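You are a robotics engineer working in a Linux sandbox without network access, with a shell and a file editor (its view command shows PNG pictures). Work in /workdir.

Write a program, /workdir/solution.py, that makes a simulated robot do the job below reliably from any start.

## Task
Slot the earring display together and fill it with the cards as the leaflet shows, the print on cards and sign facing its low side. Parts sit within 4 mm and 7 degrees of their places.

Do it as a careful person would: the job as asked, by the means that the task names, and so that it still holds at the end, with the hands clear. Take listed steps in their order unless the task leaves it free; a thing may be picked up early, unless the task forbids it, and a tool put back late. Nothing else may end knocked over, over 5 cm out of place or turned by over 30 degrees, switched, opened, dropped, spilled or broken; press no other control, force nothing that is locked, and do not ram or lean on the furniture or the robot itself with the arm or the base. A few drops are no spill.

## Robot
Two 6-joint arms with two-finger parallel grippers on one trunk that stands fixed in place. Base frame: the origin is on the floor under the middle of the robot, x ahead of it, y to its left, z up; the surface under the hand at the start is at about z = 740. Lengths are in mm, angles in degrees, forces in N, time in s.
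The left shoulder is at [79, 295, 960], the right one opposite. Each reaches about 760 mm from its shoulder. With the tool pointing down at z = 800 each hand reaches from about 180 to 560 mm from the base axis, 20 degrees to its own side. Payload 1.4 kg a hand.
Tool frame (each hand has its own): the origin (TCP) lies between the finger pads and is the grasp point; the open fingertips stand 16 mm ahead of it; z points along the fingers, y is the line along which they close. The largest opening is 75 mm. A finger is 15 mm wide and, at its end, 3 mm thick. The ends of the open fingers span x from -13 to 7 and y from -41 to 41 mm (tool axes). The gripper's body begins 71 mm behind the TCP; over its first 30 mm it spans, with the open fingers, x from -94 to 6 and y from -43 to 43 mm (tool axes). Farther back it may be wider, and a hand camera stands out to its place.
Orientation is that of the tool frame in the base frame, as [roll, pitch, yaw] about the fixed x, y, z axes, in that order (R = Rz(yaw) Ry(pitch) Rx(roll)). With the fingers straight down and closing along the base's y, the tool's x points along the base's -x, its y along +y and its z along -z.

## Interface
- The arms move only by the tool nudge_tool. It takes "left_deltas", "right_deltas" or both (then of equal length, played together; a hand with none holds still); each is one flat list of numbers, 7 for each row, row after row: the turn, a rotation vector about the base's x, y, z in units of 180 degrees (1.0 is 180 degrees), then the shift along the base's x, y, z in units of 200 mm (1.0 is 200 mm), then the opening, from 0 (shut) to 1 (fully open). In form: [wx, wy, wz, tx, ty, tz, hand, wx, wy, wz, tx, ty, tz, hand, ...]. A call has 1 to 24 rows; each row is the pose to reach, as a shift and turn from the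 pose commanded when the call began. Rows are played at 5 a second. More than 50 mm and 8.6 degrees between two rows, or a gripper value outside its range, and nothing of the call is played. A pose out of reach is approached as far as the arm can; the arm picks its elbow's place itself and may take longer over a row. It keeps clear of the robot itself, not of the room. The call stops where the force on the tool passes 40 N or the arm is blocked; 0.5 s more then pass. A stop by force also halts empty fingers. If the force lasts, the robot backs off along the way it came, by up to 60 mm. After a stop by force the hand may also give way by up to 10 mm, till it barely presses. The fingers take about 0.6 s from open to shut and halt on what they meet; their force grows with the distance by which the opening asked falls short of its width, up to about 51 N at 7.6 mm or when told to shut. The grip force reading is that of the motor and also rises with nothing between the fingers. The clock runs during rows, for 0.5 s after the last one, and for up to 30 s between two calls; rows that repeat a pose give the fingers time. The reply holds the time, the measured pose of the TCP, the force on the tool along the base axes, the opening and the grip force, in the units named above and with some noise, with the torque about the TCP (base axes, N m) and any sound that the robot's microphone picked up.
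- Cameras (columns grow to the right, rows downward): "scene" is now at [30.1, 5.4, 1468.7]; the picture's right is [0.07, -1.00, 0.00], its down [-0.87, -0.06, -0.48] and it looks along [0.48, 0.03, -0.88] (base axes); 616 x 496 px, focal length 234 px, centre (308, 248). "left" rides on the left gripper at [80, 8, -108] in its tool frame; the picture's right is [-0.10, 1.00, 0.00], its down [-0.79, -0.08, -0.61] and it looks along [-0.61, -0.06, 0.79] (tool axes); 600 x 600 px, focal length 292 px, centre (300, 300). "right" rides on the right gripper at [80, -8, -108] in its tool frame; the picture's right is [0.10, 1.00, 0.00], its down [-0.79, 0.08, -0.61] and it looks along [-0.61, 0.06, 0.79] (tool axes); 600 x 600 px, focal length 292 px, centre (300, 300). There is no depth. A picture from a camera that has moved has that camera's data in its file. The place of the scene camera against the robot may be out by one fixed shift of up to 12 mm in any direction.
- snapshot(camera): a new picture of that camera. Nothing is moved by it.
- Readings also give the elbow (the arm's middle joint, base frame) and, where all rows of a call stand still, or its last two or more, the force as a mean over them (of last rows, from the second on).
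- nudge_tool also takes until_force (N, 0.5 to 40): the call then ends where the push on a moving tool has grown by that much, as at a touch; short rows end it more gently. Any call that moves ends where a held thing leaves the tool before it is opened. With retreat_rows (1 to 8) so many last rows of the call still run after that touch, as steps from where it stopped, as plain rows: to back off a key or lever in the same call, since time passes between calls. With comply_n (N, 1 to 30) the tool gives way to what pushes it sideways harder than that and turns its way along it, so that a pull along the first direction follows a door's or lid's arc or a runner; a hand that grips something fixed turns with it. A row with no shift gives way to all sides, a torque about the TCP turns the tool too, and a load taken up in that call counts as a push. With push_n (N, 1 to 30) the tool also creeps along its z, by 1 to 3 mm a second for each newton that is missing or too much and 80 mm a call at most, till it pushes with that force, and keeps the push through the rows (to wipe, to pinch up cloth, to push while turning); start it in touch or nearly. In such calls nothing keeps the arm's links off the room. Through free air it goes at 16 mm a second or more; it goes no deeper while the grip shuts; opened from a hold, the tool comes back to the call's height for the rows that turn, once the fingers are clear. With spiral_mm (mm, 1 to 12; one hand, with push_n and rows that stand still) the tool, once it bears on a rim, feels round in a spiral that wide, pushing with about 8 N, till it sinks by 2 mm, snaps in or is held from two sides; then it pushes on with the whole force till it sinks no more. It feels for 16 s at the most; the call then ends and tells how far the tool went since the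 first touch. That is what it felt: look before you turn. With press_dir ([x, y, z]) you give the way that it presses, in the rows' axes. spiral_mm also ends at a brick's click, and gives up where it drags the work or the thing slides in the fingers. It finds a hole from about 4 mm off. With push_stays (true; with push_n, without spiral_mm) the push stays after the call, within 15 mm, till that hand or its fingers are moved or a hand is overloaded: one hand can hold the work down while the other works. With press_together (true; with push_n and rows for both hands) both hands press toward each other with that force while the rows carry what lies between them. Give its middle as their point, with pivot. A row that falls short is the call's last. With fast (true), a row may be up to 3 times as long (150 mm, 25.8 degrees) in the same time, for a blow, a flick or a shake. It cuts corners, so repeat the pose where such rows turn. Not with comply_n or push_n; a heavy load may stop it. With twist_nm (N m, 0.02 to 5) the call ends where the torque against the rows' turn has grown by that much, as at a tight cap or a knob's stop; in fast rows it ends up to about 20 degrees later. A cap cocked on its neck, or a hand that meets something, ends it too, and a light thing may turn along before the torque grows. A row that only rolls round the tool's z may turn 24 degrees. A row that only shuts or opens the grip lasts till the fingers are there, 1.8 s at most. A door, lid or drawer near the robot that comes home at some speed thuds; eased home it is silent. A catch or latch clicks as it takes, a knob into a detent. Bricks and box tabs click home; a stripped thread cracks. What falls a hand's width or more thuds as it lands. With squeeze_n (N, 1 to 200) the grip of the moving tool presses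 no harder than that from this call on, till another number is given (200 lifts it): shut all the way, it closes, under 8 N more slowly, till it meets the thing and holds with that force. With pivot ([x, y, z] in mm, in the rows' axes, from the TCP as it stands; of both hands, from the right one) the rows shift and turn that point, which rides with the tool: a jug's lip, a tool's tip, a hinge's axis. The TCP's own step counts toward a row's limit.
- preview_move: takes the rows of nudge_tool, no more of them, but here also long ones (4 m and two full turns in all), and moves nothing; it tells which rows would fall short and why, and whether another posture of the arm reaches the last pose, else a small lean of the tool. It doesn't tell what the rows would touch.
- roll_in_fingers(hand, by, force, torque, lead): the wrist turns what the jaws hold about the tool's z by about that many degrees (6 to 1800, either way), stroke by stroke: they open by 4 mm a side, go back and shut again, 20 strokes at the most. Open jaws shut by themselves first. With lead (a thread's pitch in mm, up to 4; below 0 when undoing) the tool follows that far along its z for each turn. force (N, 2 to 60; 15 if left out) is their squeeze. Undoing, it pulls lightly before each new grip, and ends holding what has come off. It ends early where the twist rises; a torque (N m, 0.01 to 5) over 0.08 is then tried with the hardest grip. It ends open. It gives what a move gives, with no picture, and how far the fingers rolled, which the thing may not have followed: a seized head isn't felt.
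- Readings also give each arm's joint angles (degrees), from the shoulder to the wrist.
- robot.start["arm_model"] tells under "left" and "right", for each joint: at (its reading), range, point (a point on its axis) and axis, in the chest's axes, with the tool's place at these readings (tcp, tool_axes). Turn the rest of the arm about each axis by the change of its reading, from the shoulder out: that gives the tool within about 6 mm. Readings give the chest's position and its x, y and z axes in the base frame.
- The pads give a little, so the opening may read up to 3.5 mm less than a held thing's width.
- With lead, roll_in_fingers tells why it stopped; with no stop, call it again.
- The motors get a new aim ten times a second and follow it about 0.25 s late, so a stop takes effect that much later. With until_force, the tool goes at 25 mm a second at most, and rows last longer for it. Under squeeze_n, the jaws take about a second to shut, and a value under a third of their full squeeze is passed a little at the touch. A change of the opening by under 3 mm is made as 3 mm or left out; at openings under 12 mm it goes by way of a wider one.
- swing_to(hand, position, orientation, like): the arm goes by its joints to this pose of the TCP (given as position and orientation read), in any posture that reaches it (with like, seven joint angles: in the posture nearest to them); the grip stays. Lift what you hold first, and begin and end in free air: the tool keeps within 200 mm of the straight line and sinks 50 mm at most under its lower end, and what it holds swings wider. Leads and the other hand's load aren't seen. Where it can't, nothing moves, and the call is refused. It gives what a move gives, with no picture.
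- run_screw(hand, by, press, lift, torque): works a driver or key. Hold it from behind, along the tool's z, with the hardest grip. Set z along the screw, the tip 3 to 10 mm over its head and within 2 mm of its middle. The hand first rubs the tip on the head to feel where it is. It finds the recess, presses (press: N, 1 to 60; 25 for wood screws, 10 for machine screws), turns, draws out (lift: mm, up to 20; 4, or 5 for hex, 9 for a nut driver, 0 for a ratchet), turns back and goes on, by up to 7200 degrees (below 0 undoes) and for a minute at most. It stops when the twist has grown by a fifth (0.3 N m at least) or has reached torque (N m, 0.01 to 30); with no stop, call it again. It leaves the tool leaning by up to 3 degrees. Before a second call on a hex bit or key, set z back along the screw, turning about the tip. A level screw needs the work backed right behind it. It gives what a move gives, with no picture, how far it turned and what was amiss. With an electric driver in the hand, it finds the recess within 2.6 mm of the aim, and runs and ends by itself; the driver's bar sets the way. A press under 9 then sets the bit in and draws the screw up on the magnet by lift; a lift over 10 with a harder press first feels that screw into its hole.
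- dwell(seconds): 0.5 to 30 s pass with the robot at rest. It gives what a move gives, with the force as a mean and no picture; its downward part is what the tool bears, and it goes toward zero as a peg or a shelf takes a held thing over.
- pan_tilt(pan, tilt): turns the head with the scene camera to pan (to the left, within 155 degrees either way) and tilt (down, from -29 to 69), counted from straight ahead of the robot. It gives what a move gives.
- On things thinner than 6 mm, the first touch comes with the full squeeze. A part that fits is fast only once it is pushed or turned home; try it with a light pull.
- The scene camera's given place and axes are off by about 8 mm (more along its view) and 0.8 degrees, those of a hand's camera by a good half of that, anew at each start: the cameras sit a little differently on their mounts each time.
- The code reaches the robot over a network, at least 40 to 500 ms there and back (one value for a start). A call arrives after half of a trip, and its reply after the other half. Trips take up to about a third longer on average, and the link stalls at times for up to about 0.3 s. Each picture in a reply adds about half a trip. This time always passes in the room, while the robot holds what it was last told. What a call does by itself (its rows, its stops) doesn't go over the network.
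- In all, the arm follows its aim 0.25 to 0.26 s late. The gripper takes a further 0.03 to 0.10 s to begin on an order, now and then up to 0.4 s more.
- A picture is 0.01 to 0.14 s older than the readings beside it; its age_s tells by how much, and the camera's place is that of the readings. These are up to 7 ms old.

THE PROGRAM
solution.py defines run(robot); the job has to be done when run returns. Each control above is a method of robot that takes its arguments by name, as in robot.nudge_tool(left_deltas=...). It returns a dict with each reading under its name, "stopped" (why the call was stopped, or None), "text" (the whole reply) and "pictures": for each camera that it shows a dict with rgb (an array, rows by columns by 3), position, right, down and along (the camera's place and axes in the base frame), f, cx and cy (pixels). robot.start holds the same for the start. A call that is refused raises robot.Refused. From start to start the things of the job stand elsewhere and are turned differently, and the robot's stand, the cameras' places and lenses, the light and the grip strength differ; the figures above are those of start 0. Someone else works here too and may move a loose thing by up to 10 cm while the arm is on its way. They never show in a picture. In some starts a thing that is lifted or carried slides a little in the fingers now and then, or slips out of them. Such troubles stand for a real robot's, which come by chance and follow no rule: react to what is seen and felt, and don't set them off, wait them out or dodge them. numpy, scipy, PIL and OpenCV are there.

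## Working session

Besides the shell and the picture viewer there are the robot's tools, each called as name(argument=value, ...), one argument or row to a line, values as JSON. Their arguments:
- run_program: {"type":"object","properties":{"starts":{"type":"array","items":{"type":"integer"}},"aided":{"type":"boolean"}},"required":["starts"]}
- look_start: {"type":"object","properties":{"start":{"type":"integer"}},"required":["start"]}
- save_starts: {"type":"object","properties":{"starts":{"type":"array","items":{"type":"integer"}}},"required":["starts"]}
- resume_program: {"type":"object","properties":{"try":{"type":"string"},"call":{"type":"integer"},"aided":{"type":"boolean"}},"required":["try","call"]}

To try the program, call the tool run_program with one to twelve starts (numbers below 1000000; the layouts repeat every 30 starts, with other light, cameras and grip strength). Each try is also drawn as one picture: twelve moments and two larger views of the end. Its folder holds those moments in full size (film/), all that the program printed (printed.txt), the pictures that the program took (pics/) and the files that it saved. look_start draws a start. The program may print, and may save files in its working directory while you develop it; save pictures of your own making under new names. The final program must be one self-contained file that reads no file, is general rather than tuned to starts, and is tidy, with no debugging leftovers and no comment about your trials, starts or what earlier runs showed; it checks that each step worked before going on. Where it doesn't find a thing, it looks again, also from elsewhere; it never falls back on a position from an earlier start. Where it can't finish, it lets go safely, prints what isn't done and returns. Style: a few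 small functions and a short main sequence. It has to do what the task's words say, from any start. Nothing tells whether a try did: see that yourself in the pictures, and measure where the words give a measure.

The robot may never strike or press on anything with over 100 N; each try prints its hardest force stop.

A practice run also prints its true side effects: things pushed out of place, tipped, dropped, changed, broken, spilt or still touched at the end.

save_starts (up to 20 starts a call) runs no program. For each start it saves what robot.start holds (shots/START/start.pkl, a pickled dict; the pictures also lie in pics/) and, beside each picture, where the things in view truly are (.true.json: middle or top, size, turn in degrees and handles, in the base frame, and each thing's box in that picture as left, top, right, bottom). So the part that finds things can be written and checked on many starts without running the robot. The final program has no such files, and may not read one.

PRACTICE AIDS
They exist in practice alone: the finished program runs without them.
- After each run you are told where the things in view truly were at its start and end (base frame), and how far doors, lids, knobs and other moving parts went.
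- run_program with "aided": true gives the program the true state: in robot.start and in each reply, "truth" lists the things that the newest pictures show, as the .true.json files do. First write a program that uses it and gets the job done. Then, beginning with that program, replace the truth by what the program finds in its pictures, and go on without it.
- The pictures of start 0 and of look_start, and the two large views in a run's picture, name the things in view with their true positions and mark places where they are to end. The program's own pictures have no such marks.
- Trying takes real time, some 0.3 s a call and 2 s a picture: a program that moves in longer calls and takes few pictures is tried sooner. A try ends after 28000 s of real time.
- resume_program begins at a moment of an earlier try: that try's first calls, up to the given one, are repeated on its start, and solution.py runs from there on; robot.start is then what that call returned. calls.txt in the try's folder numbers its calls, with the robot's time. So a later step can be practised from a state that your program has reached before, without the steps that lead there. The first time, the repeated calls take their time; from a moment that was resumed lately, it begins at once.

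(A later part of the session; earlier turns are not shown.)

run_program(
  starts=[0,2,4,5,6,7,12,13,14,20,23,28],
  aided=true,
)

```text
start 0: the program ran to its end; ended at 57 s after 26 calls; force stops 0; side effects: none; picture: runs/007_start0/film.png
truly, at the start (base frame, mm): display base middle [545.0, -68.0, 751.0], turned 180.0 degrees; stepped side middle [492.0, -315.0, 834.0], turned -119.0 degrees; stepped side middle [467.0, -361.0, 834.0], turned -119.0 degrees; slotted rail middle [368.0, 364.0, 749.0], turned 31.0 degrees; slotted rail middle [291.0, -85.0, 749.0], turned -82.0 degrees; slotted rail middle [366.0, -6.0, 749.0], turned -96.0 degrees; green earring card middle [510.0, 166.0, 775.0], turned -104.0 degrees; green earring card middle [471.0, 244.0, 775.0], turned -104.0 degrees; green earring card middle [550.0, 88.0, 775.0], turned -104.0 degrees; yellow earring card middle [438.0, 116.0, 775.0], turned -104.0 degrees; yellow earring card middle [583.0, 215.0, 775.0], turned -104.0 degrees; yellow earring card middle [527.0, 230.0, 775.0], turned -104.0 degrees; red earring card middle [567.0, 151.0, 775.0], turned -104.0 degrees; red earring card middle [494.0, 102.0, 775.0], turned -104.0 degrees; red earring card middle [454.0, 180.0, 775.0], turned -104.0 degrees; card holder middle [514.0, 165.0, 748.0], turned -104.0 degrees
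truly, at the end (base frame, mm): display base middle [545.0, -68.0, 751.0], turned 180.0 degrees; stepped side middle [492.0, -315.0, 834.0], turned -119.0 degrees; stepped side middle [467.0, -361.0, 834.0], turned -119.0 degrees; slotted rail middle [368.0, 364.0, 749.0], turned 31.0 degrees; slotted rail middle [291.0, -85.0, 749.0], turned -82.0 degrees; slotted rail middle [366.0, -6.0, 749.0], turned -96.0 degrees; green earring card middle [510.0, 166.0, 775.0], turned -104.0 degrees; green earring card middle [471.0, 244.0, 775.0], turned -104.0 degrees; green earring card middle [550.0, 88.0, 775.0], turned -104.0 degrees; yellow earring card middle [438.0, 116.0, 775.0], turned -104.0 degrees; yellow earring card middle [583.0, 215.0, 775.0], turned -104.0 degrees; yellow earring card middle [527.0, 230.0, 775.0], turned -104.0 degrees; red earring card middle [567.0, 151.0, 775.0], turned -104.0 degrees; red earring card middle [494.0, 102.0, 775.0], turned -104.0 degrees; red earring card middle [454.0, 180.0, 775.0], turned -104.0 degrees; blue sign middle [517.0, -270.0, 768.0], turned 151.0 degrees
jgo left cmd [227.1 538.7 997. ] err [-0.   1.  -0.6] dR [-0.2  0.5  0.3] F [0.3, 1.0, 0.2]
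jgo right cmd [ 227.1 -538.7  997. ] err [ 0.4 -0.5 -1.7] dR [ 0.2  0.5 -0.3] F [1.3, -0.5, 0.1]
jgo left cmd [479.9 187.7 981. ] err [-0.4 -0.6  2.5] dR [ 0.1 -0.4  0.6] F [-3.2, 0.5, 0.2]
jgo left cmd [415.3 128.4 932.1] err [-0.1  0.4 -3.5] dR [ 0.   0.8 -0.3] F [2.1, -0.1, 0.2]
jgo left cmd [460.3   4.6 919.4] err [-0.4  2.7  0.9] dR [ 0.1 -0.2  0.5] F [-1.0, 1.6, -0.4]
jgo left cmd [476.4 -11.7 921.3] err [0.  0.6 3.2] dR [-0.6 -0.3 -0.3] F [-0.9, 2.4, -0.3]
jgo left cmd [436.7 182.3 933.1] err [ 0.  -0.4 -3.6] dR [ 0.1  0.5 -0.5] F [0.6, -0.6, -0.4]
jgo left cmd [227.1 538.7 997. ] err [-1.5  1.  -4.2] dR [-0.3  0.7  0.4] F [0.0, 0.1, -0.5]
jgo right cmd [478.1 -86.4 967.4] err [-4.4 -0.4  1.8] dR [0.3 0.2 0. ] F [-1.7, -0.4, -0.3]
jgo right cmd [479.6 -60.1 971. ] err [-0.1 -0.6  2.4] dR [ 0.7 -0.2  0.3] F [-2.1, -1.3, -0.8]
jgo right cmd [ 446.1 -384.6  987.5] err [ 1.5 -1.4 -4.2] dR [-0.2  0.4 -0.4] F [2.3, -0.3, 0.6]
jgo right cmd [ 428.2 -351.6  993.4] err [ 0.7 -1.4 -2.3] dR [0.4 0.7 0.3] F [0.7, -0.9, 0.7]
jgo right cmd [481.5 -45.1 966.7] err [-0.1 -0.5  3.7] dR [ 0.4 -0.2  0.3] F [-2.7, -2.3, -1.7]
jgo right cmd [ 227.1 -538.7  997. ] err [ 0.3 -1.9 -1. ] dR [ 0.3  0.6 -0.3] F [1.0, -1.1, 0.4]

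start 2: the program ran to its end; ended at 53 s after 26 calls; force stops 0; side effects: none; picture: runs/007_start2/film.png
truly, at the start (base frame, mm): display base middle [553.0, 49.0, 751.0], turned -107.0 degrees; stepped side middle [584.0, -238.0, 834.0], turned -93.0 degrees; stepped side middle [581.0, -290.0, 834.0], turned -93.0 degrees; slotted rail middle [620.0, 407.0, 749.0], turned 82.0 degrees; slotted rail middle [352.0, 3.0, 749.0], turned -88.0 degrees; slotted rail middle [398.0, 160.0, 749.0], turned -90.0 degrees; green earring card middle [497.0, 326.0, 775.0], turned -90.0 degrees; green earring card middle [439.0, 391.0, 775.0], turned -90.0 degrees; green earring card middle [556.0, 260.0, 775.0], turned -90.0 degrees; yellow earring card middle [440.0, 259.0, 775.0], turned -90.0 degrees; yellow earring card middle [555.0, 392.0, 775.0], turned -90.0 degrees; yellow earring card middle [497.0, 392.0, 775.0], turned -90.0 degrees; red earring card middle [555.0, 326.0, 775.0], turned -90.0 degrees; red earring card middle [498.0, 260.0, 775.0], turned -90.0 degrees; red earring card middle [439.0, 325.0, 775.0], turned -90.0 degrees; blue sign middle [586.0, -186.0, 768.0], turned 177.0 degrees
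truly, at the end (base frame, mm): display base middle [553.0, 49.0, 751.0], turned -107.0 degrees; stepped side middle [584.0, -238.0, 834.0], turned -93.0 degrees; stepped side middle [581.0, -290.0, 834.0], turned -93.0 degrees; slotted rail middle [620.0, 407.0, 749.0], turned 82.0 degrees; slotted rail middle [352.0, 3.0, 749.0], turned -88.0 degrees; slotted rail middle [398.0, 160.0, 749.0], turned -90.0 degrees; green earring card middle [497.0, 326.0, 775.0], turned -90.0 degrees; green earring card middle [439.0, 391.0, 775.0], turned -90.0 degrees; green earring card middle [556.0, 260.0, 775.0], turned -90.0 degrees; yellow earring card middle [440.0, 259.0, 775.0], turned -90.0 degrees; yellow earring card middle [555.0, 392.0, 775.0], turned -90.0 degrees; yellow earring card middle [497.0, 392.0, 775.0], turned -90.0 degrees; red earring card middle [555.0, 326.0, 775.0], turned -90.0 degrees; red earring card middle [498.0, 260.0, 775.0], turned -90.0 degrees; red earring card middle [439.0, 325.0, 775.0], turned -90.0 degrees; blue sign middle [586.0, -186.0, 768.0], turned 177.0 degrees
jgo left cmd [227.1 538.7 997. ] err [-1.6 -3.9 -0.3] dR [-0.3  0.2 -0.1] F [-0.7, -1.6, -1.1]
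jgo right cmd [ 227.1 -538.7  997. ] err [-1.1 -0.2  0.9] dR [ 0.3  0.4 -0.3] F [1.5, -1.4, 0.8]
jgo left cmd [465.7 234.7 969. ] err [-1.6 -0.5  1.2] dR [-0.4 -0.2 -0.2] F [-0.8, 0.0, -0.6]
jgo left cmd [476.4 285.2 957.9] err [-0.6  0.9 -2.4] dR [ 0.3  0.7 -0.2] F [2.6, 1.0, -0.1]
jgo left cmd [526.6  70.9 930.6] err [-1.9  2.5  4.8] dR [ 0.1 -0.3  0.4] F [-1.6, 0.0, 0.0]
jgo left cmd [505.9  95.7 962.6] err [-1.4 -2.7 -6. ] dR [ 0.5  0.7 -0. ] F [2.4, -1.5, 0.3]
jgo left cmd [431.9 262.5 957.8] err [ 0.2 -2.8 -1.4] dR [-0.3  0.6 -0.4] F [2.0, -0.1, 0.1]
jgo left cmd [227.1 538.7 997. ] err [ 1.6 -0.8 -3.1] dR [-0.4  0.7 -0.1] F [0.7, -1.2, -0.6]
jgo right cmd [501.7  -2.2 965.4] err [-0.6 -4.2  4.3] dR [-0.  -0.4 -0.2] F [-2.0, -2.0, -1.7]
jgo right cmd [492.2   8.3 967. ] err [ 0.6 -2.3 -5.8] dR [-0.   0.6 -0.3] F [1.3, -0.7, -0.8]
jgo right cmd [ 537.8 -341.5  982.4] err [-0.3 -2.9 -8.9] dR [-0.3  0.8 -0.3] F [0.9, 0.3, 0.6]
jgo right cmd [ 484.9 -274.4  985.2] err [ 1.  -2.  -2.2] dR [0.1 0.5 0.1] F [2.6, 0.5, 0.4]
jgo right cmd [ 227.1 -538.7  997. ] err [ 0.7 -0.  -2.6] dR [0.6 0.3 0.4] F [-0.3, -0.4, -1.2]

start 4: the program ran to its end; ended at 49 s after 26 calls; force stops 0; side effects: none; picture: runs/007_start4/film.png
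truly, at the start (base frame, mm): display base middle [462.0, -201.0, 751.0], turned 2.0 degrees; stepped side middle [451.0, -406.0, 834.0], turned -104.0 degrees; stepped side middle [439.0, -456.0, 834.0], turned -104.0 degrees; slotted rail middle [218.0, 110.0, 749.0], turned -87.0 degrees; slotted rail middle [244.0, -239.0, 749.0], turned 97.0 degrees; slotted rail middle [341.0, 43.0, 749.0], turned -95.0 degrees; green earring card middle [506.0, 114.0, 775.0], turned -117.0 degrees; green earring card middle [485.0, 199.0, 775.0], turned -117.0 degrees; green earring card middle [528.0, 29.0, 775.0], turned -117.0 degrees; yellow earring card middle [425.0, 82.0, 775.0], turned -117.0 degrees; yellow earring card middle [588.0, 146.0, 775.0], turned -117.0 degrees; yellow earring card middle [537.0, 173.0, 775.0], turned -117.0 degrees; red earring card middle [558.0, 87.0, 775.0], turned -117.0 degrees; red earring card middle [476.0, 55.0, 775.0], turned -117.0 degrees; red earring card middle [455.0, 141.0, 775.0], turned -117.0 degrees; blue sign middle [464.0, -355.0, 768.0], turned 166.0 degrees
truly, at the end (base frame, mm): display base middle [462.0, -201.0, 751.0], turned 2.0 degrees; stepped side middle [451.0, -406.0, 834.0], turned -104.0 degrees; stepped side middle [439.0, -456.0, 834.0], turned -104.0 degrees; slotted rail middle [218.0, 110.0, 749.0], turned -87.0 degrees; slotted rail middle [244.0, -239.0, 749.0], turned 97.0 degrees; slotted rail middle [341.0, 43.0, 749.0], turned -95.0 degrees; green earring card middle [506.0, 114.0, 775.0], turned -117.0 degrees; green earring card middle [485.0, 199.0, 775.0], turned -117.0 degrees; green earring card middle [528.0, 29.0, 775.0], turned -117.0 degrees; yellow earring card middle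 [425.0, 82.0, 775.0], turned -117.0 degrees; yellow earring card middle [588.0, 146.0, 775.0], turned -117.0 degrees; yellow earring card middle [537.0, 173.0, 775.0], turned -117.0 degrees; red earring card middle [558.0, 87.0, 775.0], turned -117.0 degrees; red earring card middle [476.0, 55.0, 775.0], turned -117.0 degrees; red earring card middle [455.0, 141.0, 775.0], turned -117.0 degrees; blue sign middle [464.0, -355.0, 768.0], turned 166.0 degrees
jgo left cmd [227.1 538.7 997. ] err [ 0.4  1.3 -1. ] dR [-0.3  0.3  0. ] F [0.6, 1.5, -0.2]
jgo right cmd [ 227.1 -538.7  997. ] err [ 0.6 -0.3  0.2] dR [ 0.3  0.4 -0.3] F [0.3, -0.9, -0.1]
jgo left cmd [475.9 140.2 946.3] err [-1.8  0.   0.5] dR [0.1 0.  0.4] F [-2.1, -0.1, 0.2]
jgo left cmd [439.1 135.2 989.4] err [ 1.8 -1.7 -0. ] dR [-0.3 -0.3 -0.3] F [1.9, -0.6, 0.2]
jgo left cmd [ 449.1 -111.1  913.5] err [-0.8  0.9  6.5] dR [-0.2 -0.1  0.5] F [-3.1, 2.0, -0.1]
jgo left cmd [425.7 -79.9 928.6] err [-1.  -2.1 -2.4] dR [ 0.4  0.4 -0.2] F [2.3, -1.3, 1.4]
jgo left cmd [466.5 197.7 982.4] err [ 0.5 -0.8 -5.7] dR [0.5 1.  0.3] F [0.8, 0.0, -0.7]
jgo left cmd [227.1 538.7 997. ] err [ 1.1  0.2 -1.4] dR [-0.2 -0.2 -0.4] F [0.0, -0.1, 0.3]
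jgo right cmd [ 412.4 -238.2  966.7] err [-1.8 -2.3 -0.1] dR [-0.   0.1 -0.5] F [0.1, -0.1, 0.2]
jgo right cmd [ 438.5 -192.   973.2] err [-0.9 -0.3  0.6] dR [ 0.3 -0.3  0.2] F [-1.4, -0.2, -1.4]
jgo right cmd [ 347.6 -429.4  989.2] err [ 0.  -0.2 -0.1] dR [ 0.1  0.2 -0.2] F [2.2, -0.4, 2.0]
jgo right cmd [ 433.5 -399.3 1008.1] err [-1.4 -0.6  0.5] dR [ 0.2 -0.2  0.1] F [-2.1, -0.1, -0.9]
jgo right cmd [ 416.8 -224.6  967.3] err [-0.4 -3.  -3.1] dR [-0.3  0.5 -0.5] F [1.3, -0.1, 1.1]
jgo right cmd [ 227.1 -538.7  997. ] err [ 3.9 -1.  -2.8] dR [ 0.2 -0.1  0.4] F [0.5, -0.5, -0.3]

start 5: the program ran to its end; ended at 50 s after 26 calls; force stops 0; side effects: none; picture: runs/007_start5/film.png
truly, at the start (base frame, mm): display base middle [461.0, -118.0, 751.0], turned 100.0 degrees; stepped side middle [390.0, -341.0, 834.0], turned -90.0 degrees; stepped side middle [390.0, -393.0, 834.0], turned -90.0 degrees; slotted rail middle [241.0, 178.0, 749.0], turned 86.0 degrees; slotted rail middle [301.0, -109.0, 749.0], turned -88.0 degrees; slotted rail middle [295.0, 272.0, 749.0], turned 94.0 degrees; green earring card middle [441.0, 136.0, 775.0], turned -88.0 degrees; green earring card middle [381.0, 200.0, 775.0], turned -88.0 degrees; green earring card middle [501.0, 72.0, 775.0], turned -88.0 degrees; yellow earring card middle [385.0, 68.0, 775.0], turned -88.0 degrees; yellow earring card middle [496.0, 204.0, 775.0], turned -88.0 degrees; yellow earring card middle [438.0, 202.0, 775.0], turned -88.0 degrees; red earring card middle [499.0, 138.0, 775.0], turned -88.0 degrees; red earring card middle [443.0, 70.0, 775.0], turned -88.0 degrees; red earring card middle [383.0, 134.0, 775.0], turned -88.0 degrees; blue sign middle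 [391.0, -289.0, 768.0], turned 180.0 degrees
truly, at the end (base frame, mm): display base middle [461.0, -118.0, 751.0], turned 100.0 degrees; stepped side middle [390.0, -341.0, 834.0], turned -90.0 degrees; stepped side middle [390.0, -393.0, 834.0], turned -90.0 degrees; slotted rail middle [241.0, 178.0, 749.0], turned 86.0 degrees; slotted rail middle [301.0, -109.0, 749.0], turned -88.0 degrees; slotted rail middle [295.0, 272.0, 749.0], turned 94.0 degrees; green earring card middle [441.0, 136.0, 775.0], turned -88.0 degrees; green earring card middle [381.0, 200.0, 775.0], turned -88.0 degrees; green earring card middle [501.0, 72.0, 775.0], turned -88.0 degrees; yellow earring card middle [385.0, 68.0, 775.0], turned -88.0 degrees; yellow earring card middle [496.0, 204.0, 775.0], turned -88.0 degrees; yellow earring card middle [438.0, 202.0, 775.0], turned -88.0 degrees; red earring card middle [499.0, 138.0, 775.0], turned -88.0 degrees; red earring card middle [443.0, 70.0, 775.0], turned -88.0 degrees; red earring card middle [383.0, 134.0, 775.0], turned -88.0 degrees; blue sign middle [391.0, -289.0, 768.0], turned 180.0 degrees
jgo left cmd [227.1 538.7 997. ] err [ 0.9  0.1 -1.4] dR [-0.7  0.6 -0.4] F [0.8, 0.7, 0.3]
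jgo right cmd [ 227.1 -538.7  997. ] err [ 1.1  0.4 -2.2] dR [ 0.4  0.3 -0.4] F [0.9, -0.7, 0.9]
jgo left cmd [357.8 173.1 919.8] err [ 0.3  2.7 -0.9] dR [0.3 0.6 0.7] F [1.9, -0.4, -0.3]
jgo left cmd [428.4 140.8 984.5] err [-2.   0.9  2.8] dR [-0.4 -0.5 -0.3] F [-2.6, 0.8, -1.1]
jgo left cmd [417.1 -27.1 930.6] err [ 1.9  2.8 -3.8] dR [0.5 0.6 0.6] F [2.0, -1.7, -0.1]
jgo left cmd [386.6 -67.7 895.4] err [ 1.1  0.4 -4.8] dR [ 0.7  0.4 -0.1] F [2.1, -0.7, -0.1]
jgo left cmd [423.5 121.8 962.5] err [-3.3 -1.8  1. ] dR [-0.3 -0.4 -0.7] F [-2.6, 0.8, -1.8]
jgo left cmd [227.1 538.7 997. ] err [ 0.5  0.6 -0.6] dR [-0.1  0.4  0.1] F [0.9, 0.5, 0.1]
jgo right cmd [ 421.4 -137.1  967.5] err [-4.3 -1.4  4.2] dR [-0.1  0.3 -0.5] F [-2.4, -1.2, -0.7]
jgo right cmd [ 438.4 -130.9  966.3] err [-1.5  1.2  2.4] dR [-0.  -0.7  0.2] F [-2.3, 0.3, -0.9]
jgo right cmd [ 352.7 -271.7  997.2] err [ 1.4  1.4 -1.5] dR [0.5 0.3 0.3] F [1.1, 0.5, 1.3]
jgo right cmd [ 278.8 -373.6  992.4] err [ 0.2 -1.6 -0.6] dR [ 0.1  0.7 -0.3] F [1.0, 0.1, 0.6]
jgo right cmd [ 437.2 -107.6  976.5] err [2.2 1.7 2.5] dR [ 0.3 -0.2  0.1] F [-2.0, -2.0, -1.2]
jgo right cmd [ 227.1 -538.7  997. ] err [-0.7 -2.8 -1.4] dR [ 0.3  0.6 -0.5] F [0.9, -1.5, -0.1]

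start 6: the program ran to its end; ended at 48 s after 26 calls; force stops 0; side effects: none; picture: runs/007_start6/film.png
truly, at the start (base frame, mm): display base middle [565.0, -168.0, 751.0], turned -115.0 degrees; stepped side middle [477.0, -440.0, 834.0], turned -83.0 degrees; stepped side middle [484.0, -491.0, 834.0], turned -83.0 degrees; slotted rail middle [333.0, 77.0, 749.0], turned 91.0 degrees; slotted rail middle [338.0, -200.0, 749.0], turned -84.0 degrees; slotted rail middle [393.0, -21.0, 749.0], turned -89.0 degrees; green earring card middle [528.0, 145.0, 775.0], turned -101.0 degrees; green earring card middle [484.0, 221.0, 775.0], turned -101.0 degrees; green earring card middle [571.0, 69.0, 775.0], turned -101.0 degrees; yellow earring card middle [458.0, 92.0, 775.0], turned -101.0 degrees; yellow earring card middle [598.0, 198.0, 775.0], turned -101.0 degrees; yellow earring card middle [541.0, 210.0, 775.0], turned -101.0 degrees; red earring card middle [584.0, 133.0, 775.0], turned -101.0 degrees; red earring card middle [515.0, 80.0, 775.0], turned -101.0 degrees; red earring card middle [471.0, 156.0, 775.0], turned -101.0 degrees; blue sign middle [471.0, -388.0, 768.0], turned -173.0 degrees
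truly, at the end (base frame, mm): display base middle [565.0, -168.0, 751.0], turned -115.0 degrees; stepped side middle [477.0, -440.0, 834.0], turned -83.0 degrees; stepped side middle [484.0, -491.0, 834.0], turned -83.0 degrees; slotted rail middle [333.0, 77.0, 749.0], turned 91.0 degrees; slotted rail middle [338.0, -200.0, 749.0], turned -84.0 degrees; slotted rail middle [393.0, -21.0, 749.0], turned -89.0 degrees; green earring card middle [528.0, 145.0, 775.0], turned -101.0 degrees; green earring card middle [484.0, 221.0, 775.0], turned -101.0 degrees; green earring card middle [571.0, 69.0, 775.0], turned -101.0 degrees; yellow earring card middle [458.0, 92.0, 775.0], turned -101.0 degrees; yellow earring card middle [598.0, 198.0, 775.0], turned -101.0 degrees; yellow earring card middle [541.0, 210.0, 775.0], turned -101.0 degrees; red earring card middle [584.0, 133.0, 775.0], turned -101.0 degrees; red earring card middle [515.0, 80.0, 775.0], turned -101.0 degrees; red earring card middle [471.0, 156.0, 775.0], turned -101.0 degrees; blue sign middle [471.0, -388.0, 768.0], turned -173.0 degrees
jgo left cmd [227.1 538.7 997. ] err [-1.1 -1.7 -4.5] dR [-0.9  0.8 -0.8] F [-0.5, -0.6, -0.8]
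jgo right cmd [ 227.1 -538.7  997. ] err [ 1.6 -1.9 -0.9] dR [ 0.1  0.2 -0.3] F [1.5, -1.9, 1.8]
jgo left cmd [459.6 101.6 974. ] err [-2.6 -0.3  2. ] dR [-0.6  0.  -0.3] F [-2.2, 1.9, -0.5]
jgo left cmd [487.7 160.1 959.4] err [-1.1 -0.8 -5.6] dR [0.4 0.7 0.2] F [1.7, -0.5, 0.6]
jgo left cmd [544.2 -70.8 898.7] err [-0.2  2.7  5.1] dR [ 0.  -0.3  0.8] F [-0.4, 0.6, -0.6]
jgo left cmd [ 490.8 -133.2  915.3] err [0.2 1.1 1.3] dR [ 0.   0.2 -0.1] F [-0.7, 0.8, -0.4]
jgo left cmd [459.6 127.3 962.2] err [-1.3 -1.3 -3.7] dR [-0.   0.7 -0.6] F [1.8, -1.1, 0.9]
jgo left cmd [227.1 538.7 997. ] err [ 1.6  3.7 -0.3] dR [0.7 0.2 0.3] F [1.0, 1.7, 0.0]
jgo right cmd [ 525.4 -213.5  969.1] err [-0.1 -0.4  3.8] dR [-0.1 -0.5 -0.7] F [-2.9, 0.4, -0.6]
jgo right cmd [ 500.4 -144.2  967.4] err [-0.  -0.4 -4.8] dR [-0.4  0.7  0.1] F [1.9, 1.3, 0.3]
jgo right cmd [ 448.1 -416.  1032.5] err [ 1.6 -0.6 -3.1] dR [ 0.1  0.2 -0.1] F [1.0, -0.1, 1.0]
jgo right cmd [ 442.5 -397.2  992.5] err [ 1.3 -0.6 -1.9] dR [0.2 0.7 0.3] F [1.6, -0.2, 0.2]
jgo right cmd [ 522.8 -157.4  971. ] err [-0.8 -1.1  4.2] dR [-0.2 -0.7  0.1] F [-2.1, -1.8, -1.4]
jgo right cmd [ 227.1 -538.7  997. ] err [-0.3 -1.6 -0.1] dR [ 0.3  0.3 -0.2] F [0.3, -1.9, 1.2]

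start 7: the program ran to its end; ended at 47 s after 26 calls; force stops 0; side effects: none; picture: runs/007_start7/film.png
truly, at the start (base frame, mm): display base middle [465.0, -55.0, 751.0], turned -67.0 degrees; stepped side middle [391.0, -315.0, 834.0], turned -85.0 degrees; stepped side middle [395.0, -367.0, 834.0], turned -85.0 degrees; slotted rail middle [348.0, 231.0, 749.0], turned 91.0 degrees; slotted rail middle [301.0, -72.0, 749.0], turned -80.0 degrees; slotted rail middle [690.0, 229.0, 749.0], turned 72.0 degrees; green earring card middle [501.0, 237.0, 775.0], turned -92.0 degrees; green earring card middle [446.0, 305.0, 775.0], turned -92.0 degrees; green earring card middle [557.0, 169.0, 775.0], turned -92.0 degrees; yellow earring card middle [441.0, 173.0, 775.0], turned -92.0 degrees; yellow earring card middle [562.0, 301.0, 775.0], turned -92.0 degrees; yellow earring card middle [504.0, 303.0, 775.0], turned -92.0 degrees; red earring card middle [559.0, 235.0, 775.0], turned -92.0 degrees; red earring card middle [499.0, 171.0, 775.0], turned -92.0 degrees; red earring card middle [443.0, 239.0, 775.0], turned -92.0 degrees; blue sign middle [386.0, -263.0, 768.0], turned -175.0 degrees
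truly, at the end (base frame, mm): display base middle [465.0, -55.0, 751.0], turned -67.0 degrees; stepped side middle [391.0, -315.0, 834.0], turned -85.0 degrees; stepped side middle [395.0, -367.0, 834.0], turned -85.0 degrees; slotted rail middle [348.0, 231.0, 749.0], turned 91.0 degrees; slotted rail middle [301.0, -72.0, 749.0], turned -80.0 degrees; slotted rail middle [690.0, 229.0, 749.0], turned 72.0 degrees; green earring card middle [501.0, 237.0, 775.0], turned -92.0 degrees; green earring card middle [446.0, 305.0, 775.0], turned -92.0 degrees; green earring card middle [557.0, 169.0, 775.0], turned -92.0 degrees; yellow earring card middle [441.0, 173.0, 775.0], turned -92.0 degrees; yellow earring card middle [562.0, 301.0, 775.0], turned -92.0 degrees; yellow earring card middle [504.0, 303.0, 775.0], turned -92.0 degrees; red earring card middle [559.0, 235.0, 775.0], turned -92.0 degrees; red earring card middle [499.0, 171.0, 775.0], turned -92.0 degrees; red earring card middle [443.0, 239.0, 775.0], turned -92.0 degrees; blue sign middle [386.0, -263.0, 768.0], turned -175.0 degrees
jgo left cmd [227.1 538.7 997. ] err [-1.8 -2.6 -4. ] dR [-1.   1.  -0.4] F [0.1, -1.0, 0.6]
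jgo right cmd [ 227.1 -538.7  997. ] err [-0.1 -0.3 -1. ] dR [0.2 0.4 0. ] F [1.6, -0.7, 0.4]
jgo left cmd [456.6 215.8 943.8] err [-4.5 -0.8  1.4] dR [-0.1  0.6 -0.4] F [-1.8, 1.4, -1.3]
jgo left cmd [427.8 183.5 924.4] err [-0.5 -1.1 -1.2] dR [-0.3  0.5 -0.1] F [0.7, -0.9, 0.3]
jgo left cmd [379.4   9.9 936.8] err [-1.9  3.1  0.1] dR [0.3 0.3 0.3] F [-1.5, -0.3, 0.0]
jgo left cmd [414.2 -63.9 937.1] err [0.2 0.3 3.2] dR [-0.6  0.   0. ] F [-2.5, 3.2, -1.1]
jgo left cmd [453.8 235.3 962.4] err [ 0.5  0.2 -2. ] dR [0.6 0.3 0.3] F [1.4, -0.6, 1.9]
jgo left cmd [227.1 538.7 997. ] err [ 0.4  3.1 -0.4] dR [0.3 0.1 0.4] F [0.8, 0.7, -0.4]
jgo right cmd [453.  -89.6 966.1] err [-0.  -1.4  3.2] dR [ 0.1 -0.4 -0.2] F [-2.4, -0.8, -1.5]
jgo right cmd [447.6 -53.5 966.5] err [-0.4 -0.2  2.2] dR [ 0.3 -0.2  0.1] F [-1.2, -2.0, -1.4]
jgo right cmd [ 316.7 -261.5 1029. ] err [1.  2.8 0.1] dR [-0.1  0.7  0.8] F [0.1, 0.4, 1.1]
jgo right cmd [ 370.1 -355.2 1042.2] err [-0.2  0.6 -0.1] dR [-0.3 -0.3  0. ] F [-1.6, 0.4, -1.1]
jgo right cmd [421.2 -65.7 966.1] err [-3.3 -1.2  2.2] dR [0.1 0.  0.5] F [-1.5, -0.6, -1.0]
jgo right cmd [ 227.1 -538.7  997. ] err [ 1.7 -2.8 -0.6] dR [-0.2  0.3 -0.3] F [0.4, -1.6, 1.2]

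start 12: the program ran to its end; ended at 41 s after 20 calls; force stops 0; side effects: none; picture: runs/007_start12/film.png
truly, at the start (base frame, mm): display base middle [594.0, 80.0, 751.0], turned 169.0 degrees; stepped side middle [603.0, -145.0, 834.0], turned -84.0 degrees; stepped side middle [609.0, -196.0, 834.0], turned -84.0 degrees; slotted rail middle [336.0, 295.0, 749.0], turned -93.0 degrees; slotted rail middle [406.0, -186.0, 749.0], turned 88.0 degrees; slotted rail middle [390.0, 141.0, 749.0], turned -85.0 degrees; green earring card middle [511.0, 319.0, 775.0], turned -97.0 degrees; green earring card middle [461.0, 392.0, 775.0], turned -97.0 degrees; green earring card middle [560.0, 247.0, 775.0], turned -97.0 degrees; yellow earring card middle [445.0, 261.0, 775.0], turned -97.0 degrees; yellow earring card middle [577.0, 378.0, 775.0], turned -97.0 degrees; yellow earring card middle [519.0, 385.0, 775.0], turned -97.0 degrees; red earring card middle [568.0, 312.0, 775.0], turned -97.0 degrees; red earring card middle [503.0, 254.0, 775.0], turned -97.0 degrees; red earring card middle [453.0, 327.0, 775.0], turned -97.0 degrees; blue sign middle [597.0, -93.0, 768.0], turned -174.0 degrees
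truly, at the end (base frame, mm): display base middle [594.0, 80.0, 751.0], turned 169.0 degrees; stepped side middle [603.0, -145.0, 834.0], turned -84.0 degrees; stepped side middle [609.0, -196.0, 834.0], turned -84.0 degrees; slotted rail middle [336.0, 295.0, 749.0], turned -93.0 degrees; slotted rail middle [406.0, -186.0, 749.0], turned 88.0 degrees; slotted rail middle [390.0, 141.0, 749.0], turned -85.0 degrees; green earring card middle [511.0, 319.0, 775.0], turned -97.0 degrees; green earring card middle [461.0, 392.0, 775.0], turned -97.0 degrees; green earring card middle [560.0, 247.0, 775.0], turned -97.0 degrees; yellow earring card middle [445.0, 261.0, 775.0], turned -97.0 degrees; yellow earring card middle [577.0, 378.0, 775.0], turned -97.0 degrees; yellow earring card middle [519.0, 385.0, 775.0], turned -97.0 degrees; red earring card middle [568.0, 312.0, 775.0], turned -97.0 degrees; red earring card middle [503.0, 254.0, 775.0], turned -97.0 degrees; red earring card middle [453.0, 327.0, 775.0], turned -97.0 degrees; blue sign middle [597.0, -93.0, 768.0], turned -174.0 degrees
jgo left cmd [227.1 538.7 997. ] err [-0.9 -0.3 -2.6] dR [-0.5  0.5 -0.3] F [0.1, 1.1, -0.4]
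jgo right cmd [ 227.1 -538.7  997. ] err [-1.3 -1.7  0.1] dR [ 0.3  0.4 -0.2] F [0.7, -1.0, 0.6]
jgo left cmd [446.6 208.7 959.2] err [-2.1  0.7  0.7] dR [-0.6  0.3 -0.3] F [-1.8, 0.9, -0.5]
jgo left cmd [448.1 365.  931.6] err [-0.4  0.3 -3.3] dR [0.1 0.9 0.4] F [2.1, 1.1, 0.6]
jgo left cmd [512.8  31.6 897.7] err [-0.7 -2.3  3.7] dR [-0.6 -0.2 -0.2] F [-0.9, 0.7, -0.7]
jgo left cmd [530.7 105.3 945.4] err [ -1.7   0.9 -11.2] dR [0.8 1.  0.5] F [1.1, -0.1, -0.2]
jgo left cmd [487.9 312.3 959.4] err [ 2.6 -0.3 -4. ] dR [-0.1  0.3 -0.4] F [2.9, -0.1, 1.4]
jgo left cmd [227.1 538.7 997. ] err [4.2 2.1 0.1] dR [ 0.   0.  -0.3] F [0.9, 0.2, 0.5]
jgo right cmd [ 473.5 -214.6 1008.7] err [-0.5  1.2  4.2] dR [ 0.2 -0.1 -0.7] F [-0.3, 0.8, 0.9]
jgo right cmd [ 548.1 -214.4 1020.9] err [1.2 0.4 1.4] dR [-0.3 -0.5 -0.3] F [-3.6, -0.6, -1.1]
jgo right cmd [ 227.1 -538.7  997. ] err [ 2.3 -0.4 -0.6] dR [ 0.5 -0.   0.5] F [0.6, -0.4, -0.2]

start 13: the program ran to its end; ended at 53 s after 27 calls; force stops 0; side effects: none; picture: runs/007_start13/film.png
truly, at the start (base frame, mm): display base middle [397.0, -9.0, 751.0], turned -22.0 degrees; stepped side middle [403.0, -247.0, 834.0], turned -81.0 degrees; stepped side middle [412.0, -298.0, 834.0], turned -81.0 degrees; slotted rail middle [396.0, 425.0, 749.0], turned -174.0 degrees; slotted rail middle [171.0, -57.0, 749.0], turned -89.0 degrees; slotted rail middle [232.0, 271.0, 749.0], turned 94.0 degrees; green earring card middle [368.0, 235.0, 775.0], turned -88.0 degrees; green earring card middle [307.0, 298.0, 775.0], turned -88.0 degrees; green earring card middle [428.0, 171.0, 775.0], turned -88.0 degrees; yellow earring card middle [312.0, 167.0, 775.0], turned -88.0 degrees; yellow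 earring card middle [423.0, 303.0, 775.0], turned -88.0 degrees; yellow earring card middle [365.0, 301.0, 775.0], turned -88.0 degrees; red earring card middle [426.0, 237.0, 775.0], turned -88.0 degrees; red earring card middle [370.0, 169.0, 775.0], turned -88.0 degrees; red earring card middle [310.0, 232.0, 775.0], turned -88.0 degrees; blue sign middle [395.0, -195.0, 768.0], turned -171.0 degrees
truly, at the end (base frame, mm): display base middle [397.0, -9.0, 751.0], turned -22.0 degrees; stepped side middle [403.0, -247.0, 834.0], turned -81.0 degrees; stepped side middle [412.0, -298.0, 834.0], turned -81.0 degrees; slotted rail middle [396.0, 425.0, 749.0], turned -174.0 degrees; slotted rail middle [171.0, -57.0, 749.0], turned -89.0 degrees; slotted rail middle [232.0, 271.0, 749.0], turned 94.0 degrees; green earring card middle [368.0, 235.0, 775.0], turned -88.0 degrees; green earring card middle [307.0, 298.0, 775.0], turned -88.0 degrees; green earring card middle [428.0, 171.0, 775.0], turned -88.0 degrees; yellow earring card middle [312.0, 167.0, 775.0], turned -88.0 degrees; yellow earring card middle [423.0, 303.0, 775.0], turned -88.0 degrees; yellow earring card middle [365.0, 301.0, 775.0], turned -88.0 degrees; red earring card middle [426.0, 237.0, 775.0], turned -88.0 degrees; red earring card middle [370.0, 169.0, 775.0], turned -88.0 degrees; red earring card middle [310.0, 232.0, 775.0], turned -88.0 degrees; blue sign middle [395.0, -195.0, 768.0], turned -171.0 degrees
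jgo left cmd [227.1 538.7 997. ] err [ 2.1  2.  -2.3] dR [-0.3  0.4 -0.4] F [-0.3, 0.5, 0.3]
jgo right cmd [ 227.1 -538.7  997. ] err [3.3 1.5 1.2] dR [ 0.3  0.3 -0.2] F [0.9, -1.1, 0.5]
jgo left cmd [283.4 201.4 943.8] err [ 1.6  1.1 -1.3] dR [-0.1  0.5  0. ] F [0.1, -0.7, 0.4]
jgo left cmd [349.5 264.6 955. ] err [-0.4  0.2  0.2] dR [ 0.3 -0.1 -0.2] F [-1.9, 0.0, -0.5]
jgo left cmd [339.1   2.  934.3] err [-3.6  3.  -0. ] dR [-0.1  0.3 -0.4] F [-1.1, 0.9, -0.5]
jgo left cmd [277.3  -6.8 927. ] err [-2.1 -1.3 -2.6] dR [0.1 0.8 0. ] F [-0.1, -2.4, 0.5]
jgo left cmd [336.1 277.7 949. ] err [ 0.3 -0.5 -0.2] dR [0.2 0.  0.1] F [1.6, 0.2, 0.9]
jgo left cmd [227.1 538.7 997. ] err [ 1.4 -3.5 -1.2] dR [ 0.  -0.1 -0.7] F [-0.7, -1.1, -2.0]
jgo right cmd [414.4 -58.6 965.4] err [ 2.5 -2.8  3.9] dR [ 0.1 -0.8 -0.6] F [-2.4, -1.2, -0.1]
jgo right cmd [370.2 -73.4 965.3] err [ 0.2  0.1 -2.1] dR [-0.2  0.8  0.3] F [2.4, 1.0, 0.4]
jgo right cmd [ 344.4 -205.4 1019.7] err [ 2.1  3.  -2.3] dR [0.5 0.3 0.6] F [0.6, 1.5, 1.4]
jgo right cmd [ 362.5 -282.6 1032.8] err [-3.1  0.9 -3.8] dR [-0.2  0.9 -0.2] F [1.1, 0.8, 0.3]
jgo right cmd [381.1 -55.8 973.1] err [ 0.  -2.3  0.3] dR [-0.  -0.2 -0.3] F [-2.3, -1.0, -0.1]
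jgo right cmd [ 227.1 -538.7  997. ] err [ 1.  -0.9 -0.9] dR [0.2 0.1 0.5] F [1.2, -1.7, 1.1]

start 14: the program ran to its end; ended at 56 s after 27 calls; force stops 0; side effects: none; picture: runs/007_start14/film.png
truly, at the start (base frame, mm): display base middle [384.0, -53.0, 751.0], turned -89.0 degrees; stepped side middle [410.0, -308.0, 834.0], turned -112.0 degrees; stepped side middle [391.0, -357.0, 834.0], turned -112.0 degrees; slotted rail middle [274.0, 214.0, 749.0], turned 110.0 degrees; slotted rail middle [219.0, -28.0, 749.0], turned -94.0 degrees; slotted rail middle [578.0, -15.0, 749.0], turned 111.0 degrees; green earring card middle [426.0, 200.0, 775.0], turned -90.0 degrees; green earring card middle [368.0, 266.0, 775.0], turned -90.0 degrees; green earring card middle [484.0, 134.0, 775.0], turned -90.0 degrees; yellow earring card middle [368.0, 134.0, 775.0], turned -90.0 degrees; yellow earring card middle [484.0, 266.0, 775.0], turned -90.0 degrees; yellow earring card middle [426.0, 266.0, 775.0], turned -90.0 degrees; red earring card middle [484.0, 200.0, 775.0], turned -90.0 degrees; red earring card middle [426.0, 134.0, 775.0], turned -90.0 degrees; red earring card middle [368.0, 200.0, 775.0], turned -90.0 degrees; blue sign middle [429.0, -260.0, 768.0], turned 158.0 degrees
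truly, at the end (base frame, mm): display base middle [384.0, -53.0, 751.0], turned -89.0 degrees; stepped side middle [410.0, -308.0, 834.0], turned -112.0 degrees; stepped side middle [391.0, -357.0, 834.0], turned -112.0 degrees; slotted rail middle [274.0, 214.0, 749.0], turned 110.0 degrees; slotted rail middle [219.0, -28.0, 749.0], turned -94.0 degrees; slotted rail middle [578.0, -15.0, 749.0], turned 111.0 degrees; green earring card middle [426.0, 200.0, 775.0], turned -90.0 degrees; green earring card middle [368.0, 266.0, 775.0], turned -90.0 degrees; green earring card middle [484.0, 134.0, 775.0], turned -90.0 degrees; yellow earring card middle [368.0, 134.0, 775.0], turned -90.0 degrees; yellow earring card middle [484.0, 266.0, 775.0], turned -90.0 degrees; yellow earring card middle [426.0, 266.0, 775.0], turned -90.0 degrees; red earring card middle [484.0, 200.0, 775.0], turned -90.0 degrees; red earring card middle [426.0, 134.0, 775.0], turned -90.0 degrees; red earring card middle [368.0, 200.0, 775.0], turned -90.0 degrees; blue sign middle [429.0, -260.0, 768.0], turned 158.0 degrees
jgo left cmd [227.1 538.7 997. ] err [-0.4  0.3 -0.9] dR [-0.2  0.5  0.3] F [0.8, -0.7, -0.1]
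jgo right cmd [ 227.1 -538.7  997. ] err [-1.4 -1.5  0.1] dR [ 0.1  0.4 -0.2] F [1.6, -1.8, 1.5]
jgo left cmd [428.9 186.9 966.2] err [-2.6  0.3 -1.3] dR [-0.5 -0.2 -0.2] F [-2.2, 1.3, -0.2]
jgo left cmd [330.8 277.9 946.1] err [-0.1  0.1  0.5] dR [0.1 0.3 0.2] F [0.3, 0.3, 1.3]
jgo left cmd [301.6 -32.1 928.9] err [-0.9  0.8  1.2] dR [-0.7  0.1 -0.4] F [-0.8, 1.1, 0.2]
jgo left cmd [337.7 -14.6 905.7] err [ 0.3 -1.6  1.8] dR [-0.1 -0.1  0.2] F [-0.4, 0.2, -0.6]
jgo left cmd [360.1 294.9 940.5] err [ 1.6  1.9 -2.3] dR [0.6 0.2 0.4] F [1.0, -0.1, 1.0]
jgo left cmd [227.1 538.7 997. ] err [ 0.6 -2.1 -1.2] dR [-0.  -0.4 -0.5] F [-1.3, 0.0, -0.3]
jgo right cmd [369.8 -50.8 971.3] err [-3.3 -2.1  0.7] dR [ 0.5 -0.1 -0. ] F [-1.3, -1.5, -1.3]
jgo right cmd [367.4 -73.  976.8] err [ 0.3 -0.5 -3.4] dR [-0.4  0.3 -0.4] F [0.0, 1.1, 0.2]
jgo right cmd [ 290.4 -322.1 1014.1] err [-0.4  0.1 -0.3] dR [-0.1  0.2  0.3] F [-0.1, 0.4, 1.4]
jgo right cmd [ 348.  -339.7 1006. ] err [-2.3  0.6 -0.8] dR [-0.4 -0.1  0.1] F [-0.4, 0.9, -0.4]
jgo right cmd [ 377.9 -106.1  969.4] err [-0.7 -2.4  0.8] dR [-0.2 -0.1 -0.4] F [-0.1, -0.3, 0.5]
jgo right cmd [ 227.1 -538.7  997. ] err [ 1.8 -0.8 -0.1] dR [ 0.2 -0.2  0.4] F [0.1, -0.3, -0.9]

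start 20: the program ran to its end; ended at 50 s after 27 calls; force stops 0; side effects: none; picture: runs/007_start20/film.png
truly, at the start (base frame, mm): display base middle [511.0, -51.0, 751.0], turned -86.0 degrees; stepped side middle [439.0, -312.0, 834.0], turned -96.0 degrees; stepped side middle [434.0, -363.0, 834.0], turned -96.0 degrees; slotted rail middle [287.0, 202.0, 749.0], turned 86.0 degrees; slotted rail middle [285.0, -42.0, 749.0], turned -83.0 degrees; slotted rail middle [348.0, -27.0, 749.0], turned -90.0 degrees; green earring card middle [505.0, 222.0, 775.0], turned -121.0 degrees; green earring card middle [489.0, 309.0, 775.0], turned -121.0 degrees; green earring card middle [521.0, 136.0, 775.0], turned -121.0 degrees; yellow earring card middle [422.0, 195.0, 775.0], turned -121.0 degrees; yellow earring card middle [589.0, 249.0, 775.0], turned -121.0 degrees; yellow earring card middle [539.0, 279.0, 775.0], turned -121.0 degrees; red earring card middle [555.0, 193.0, 775.0], turned -121.0 degrees; red earring card middle [472.0, 165.0, 775.0], turned -121.0 degrees; red earring card middle [455.0, 252.0, 775.0], turned -121.0 degrees; blue sign middle [444.0, -260.0, 768.0], turned 174.0 degrees
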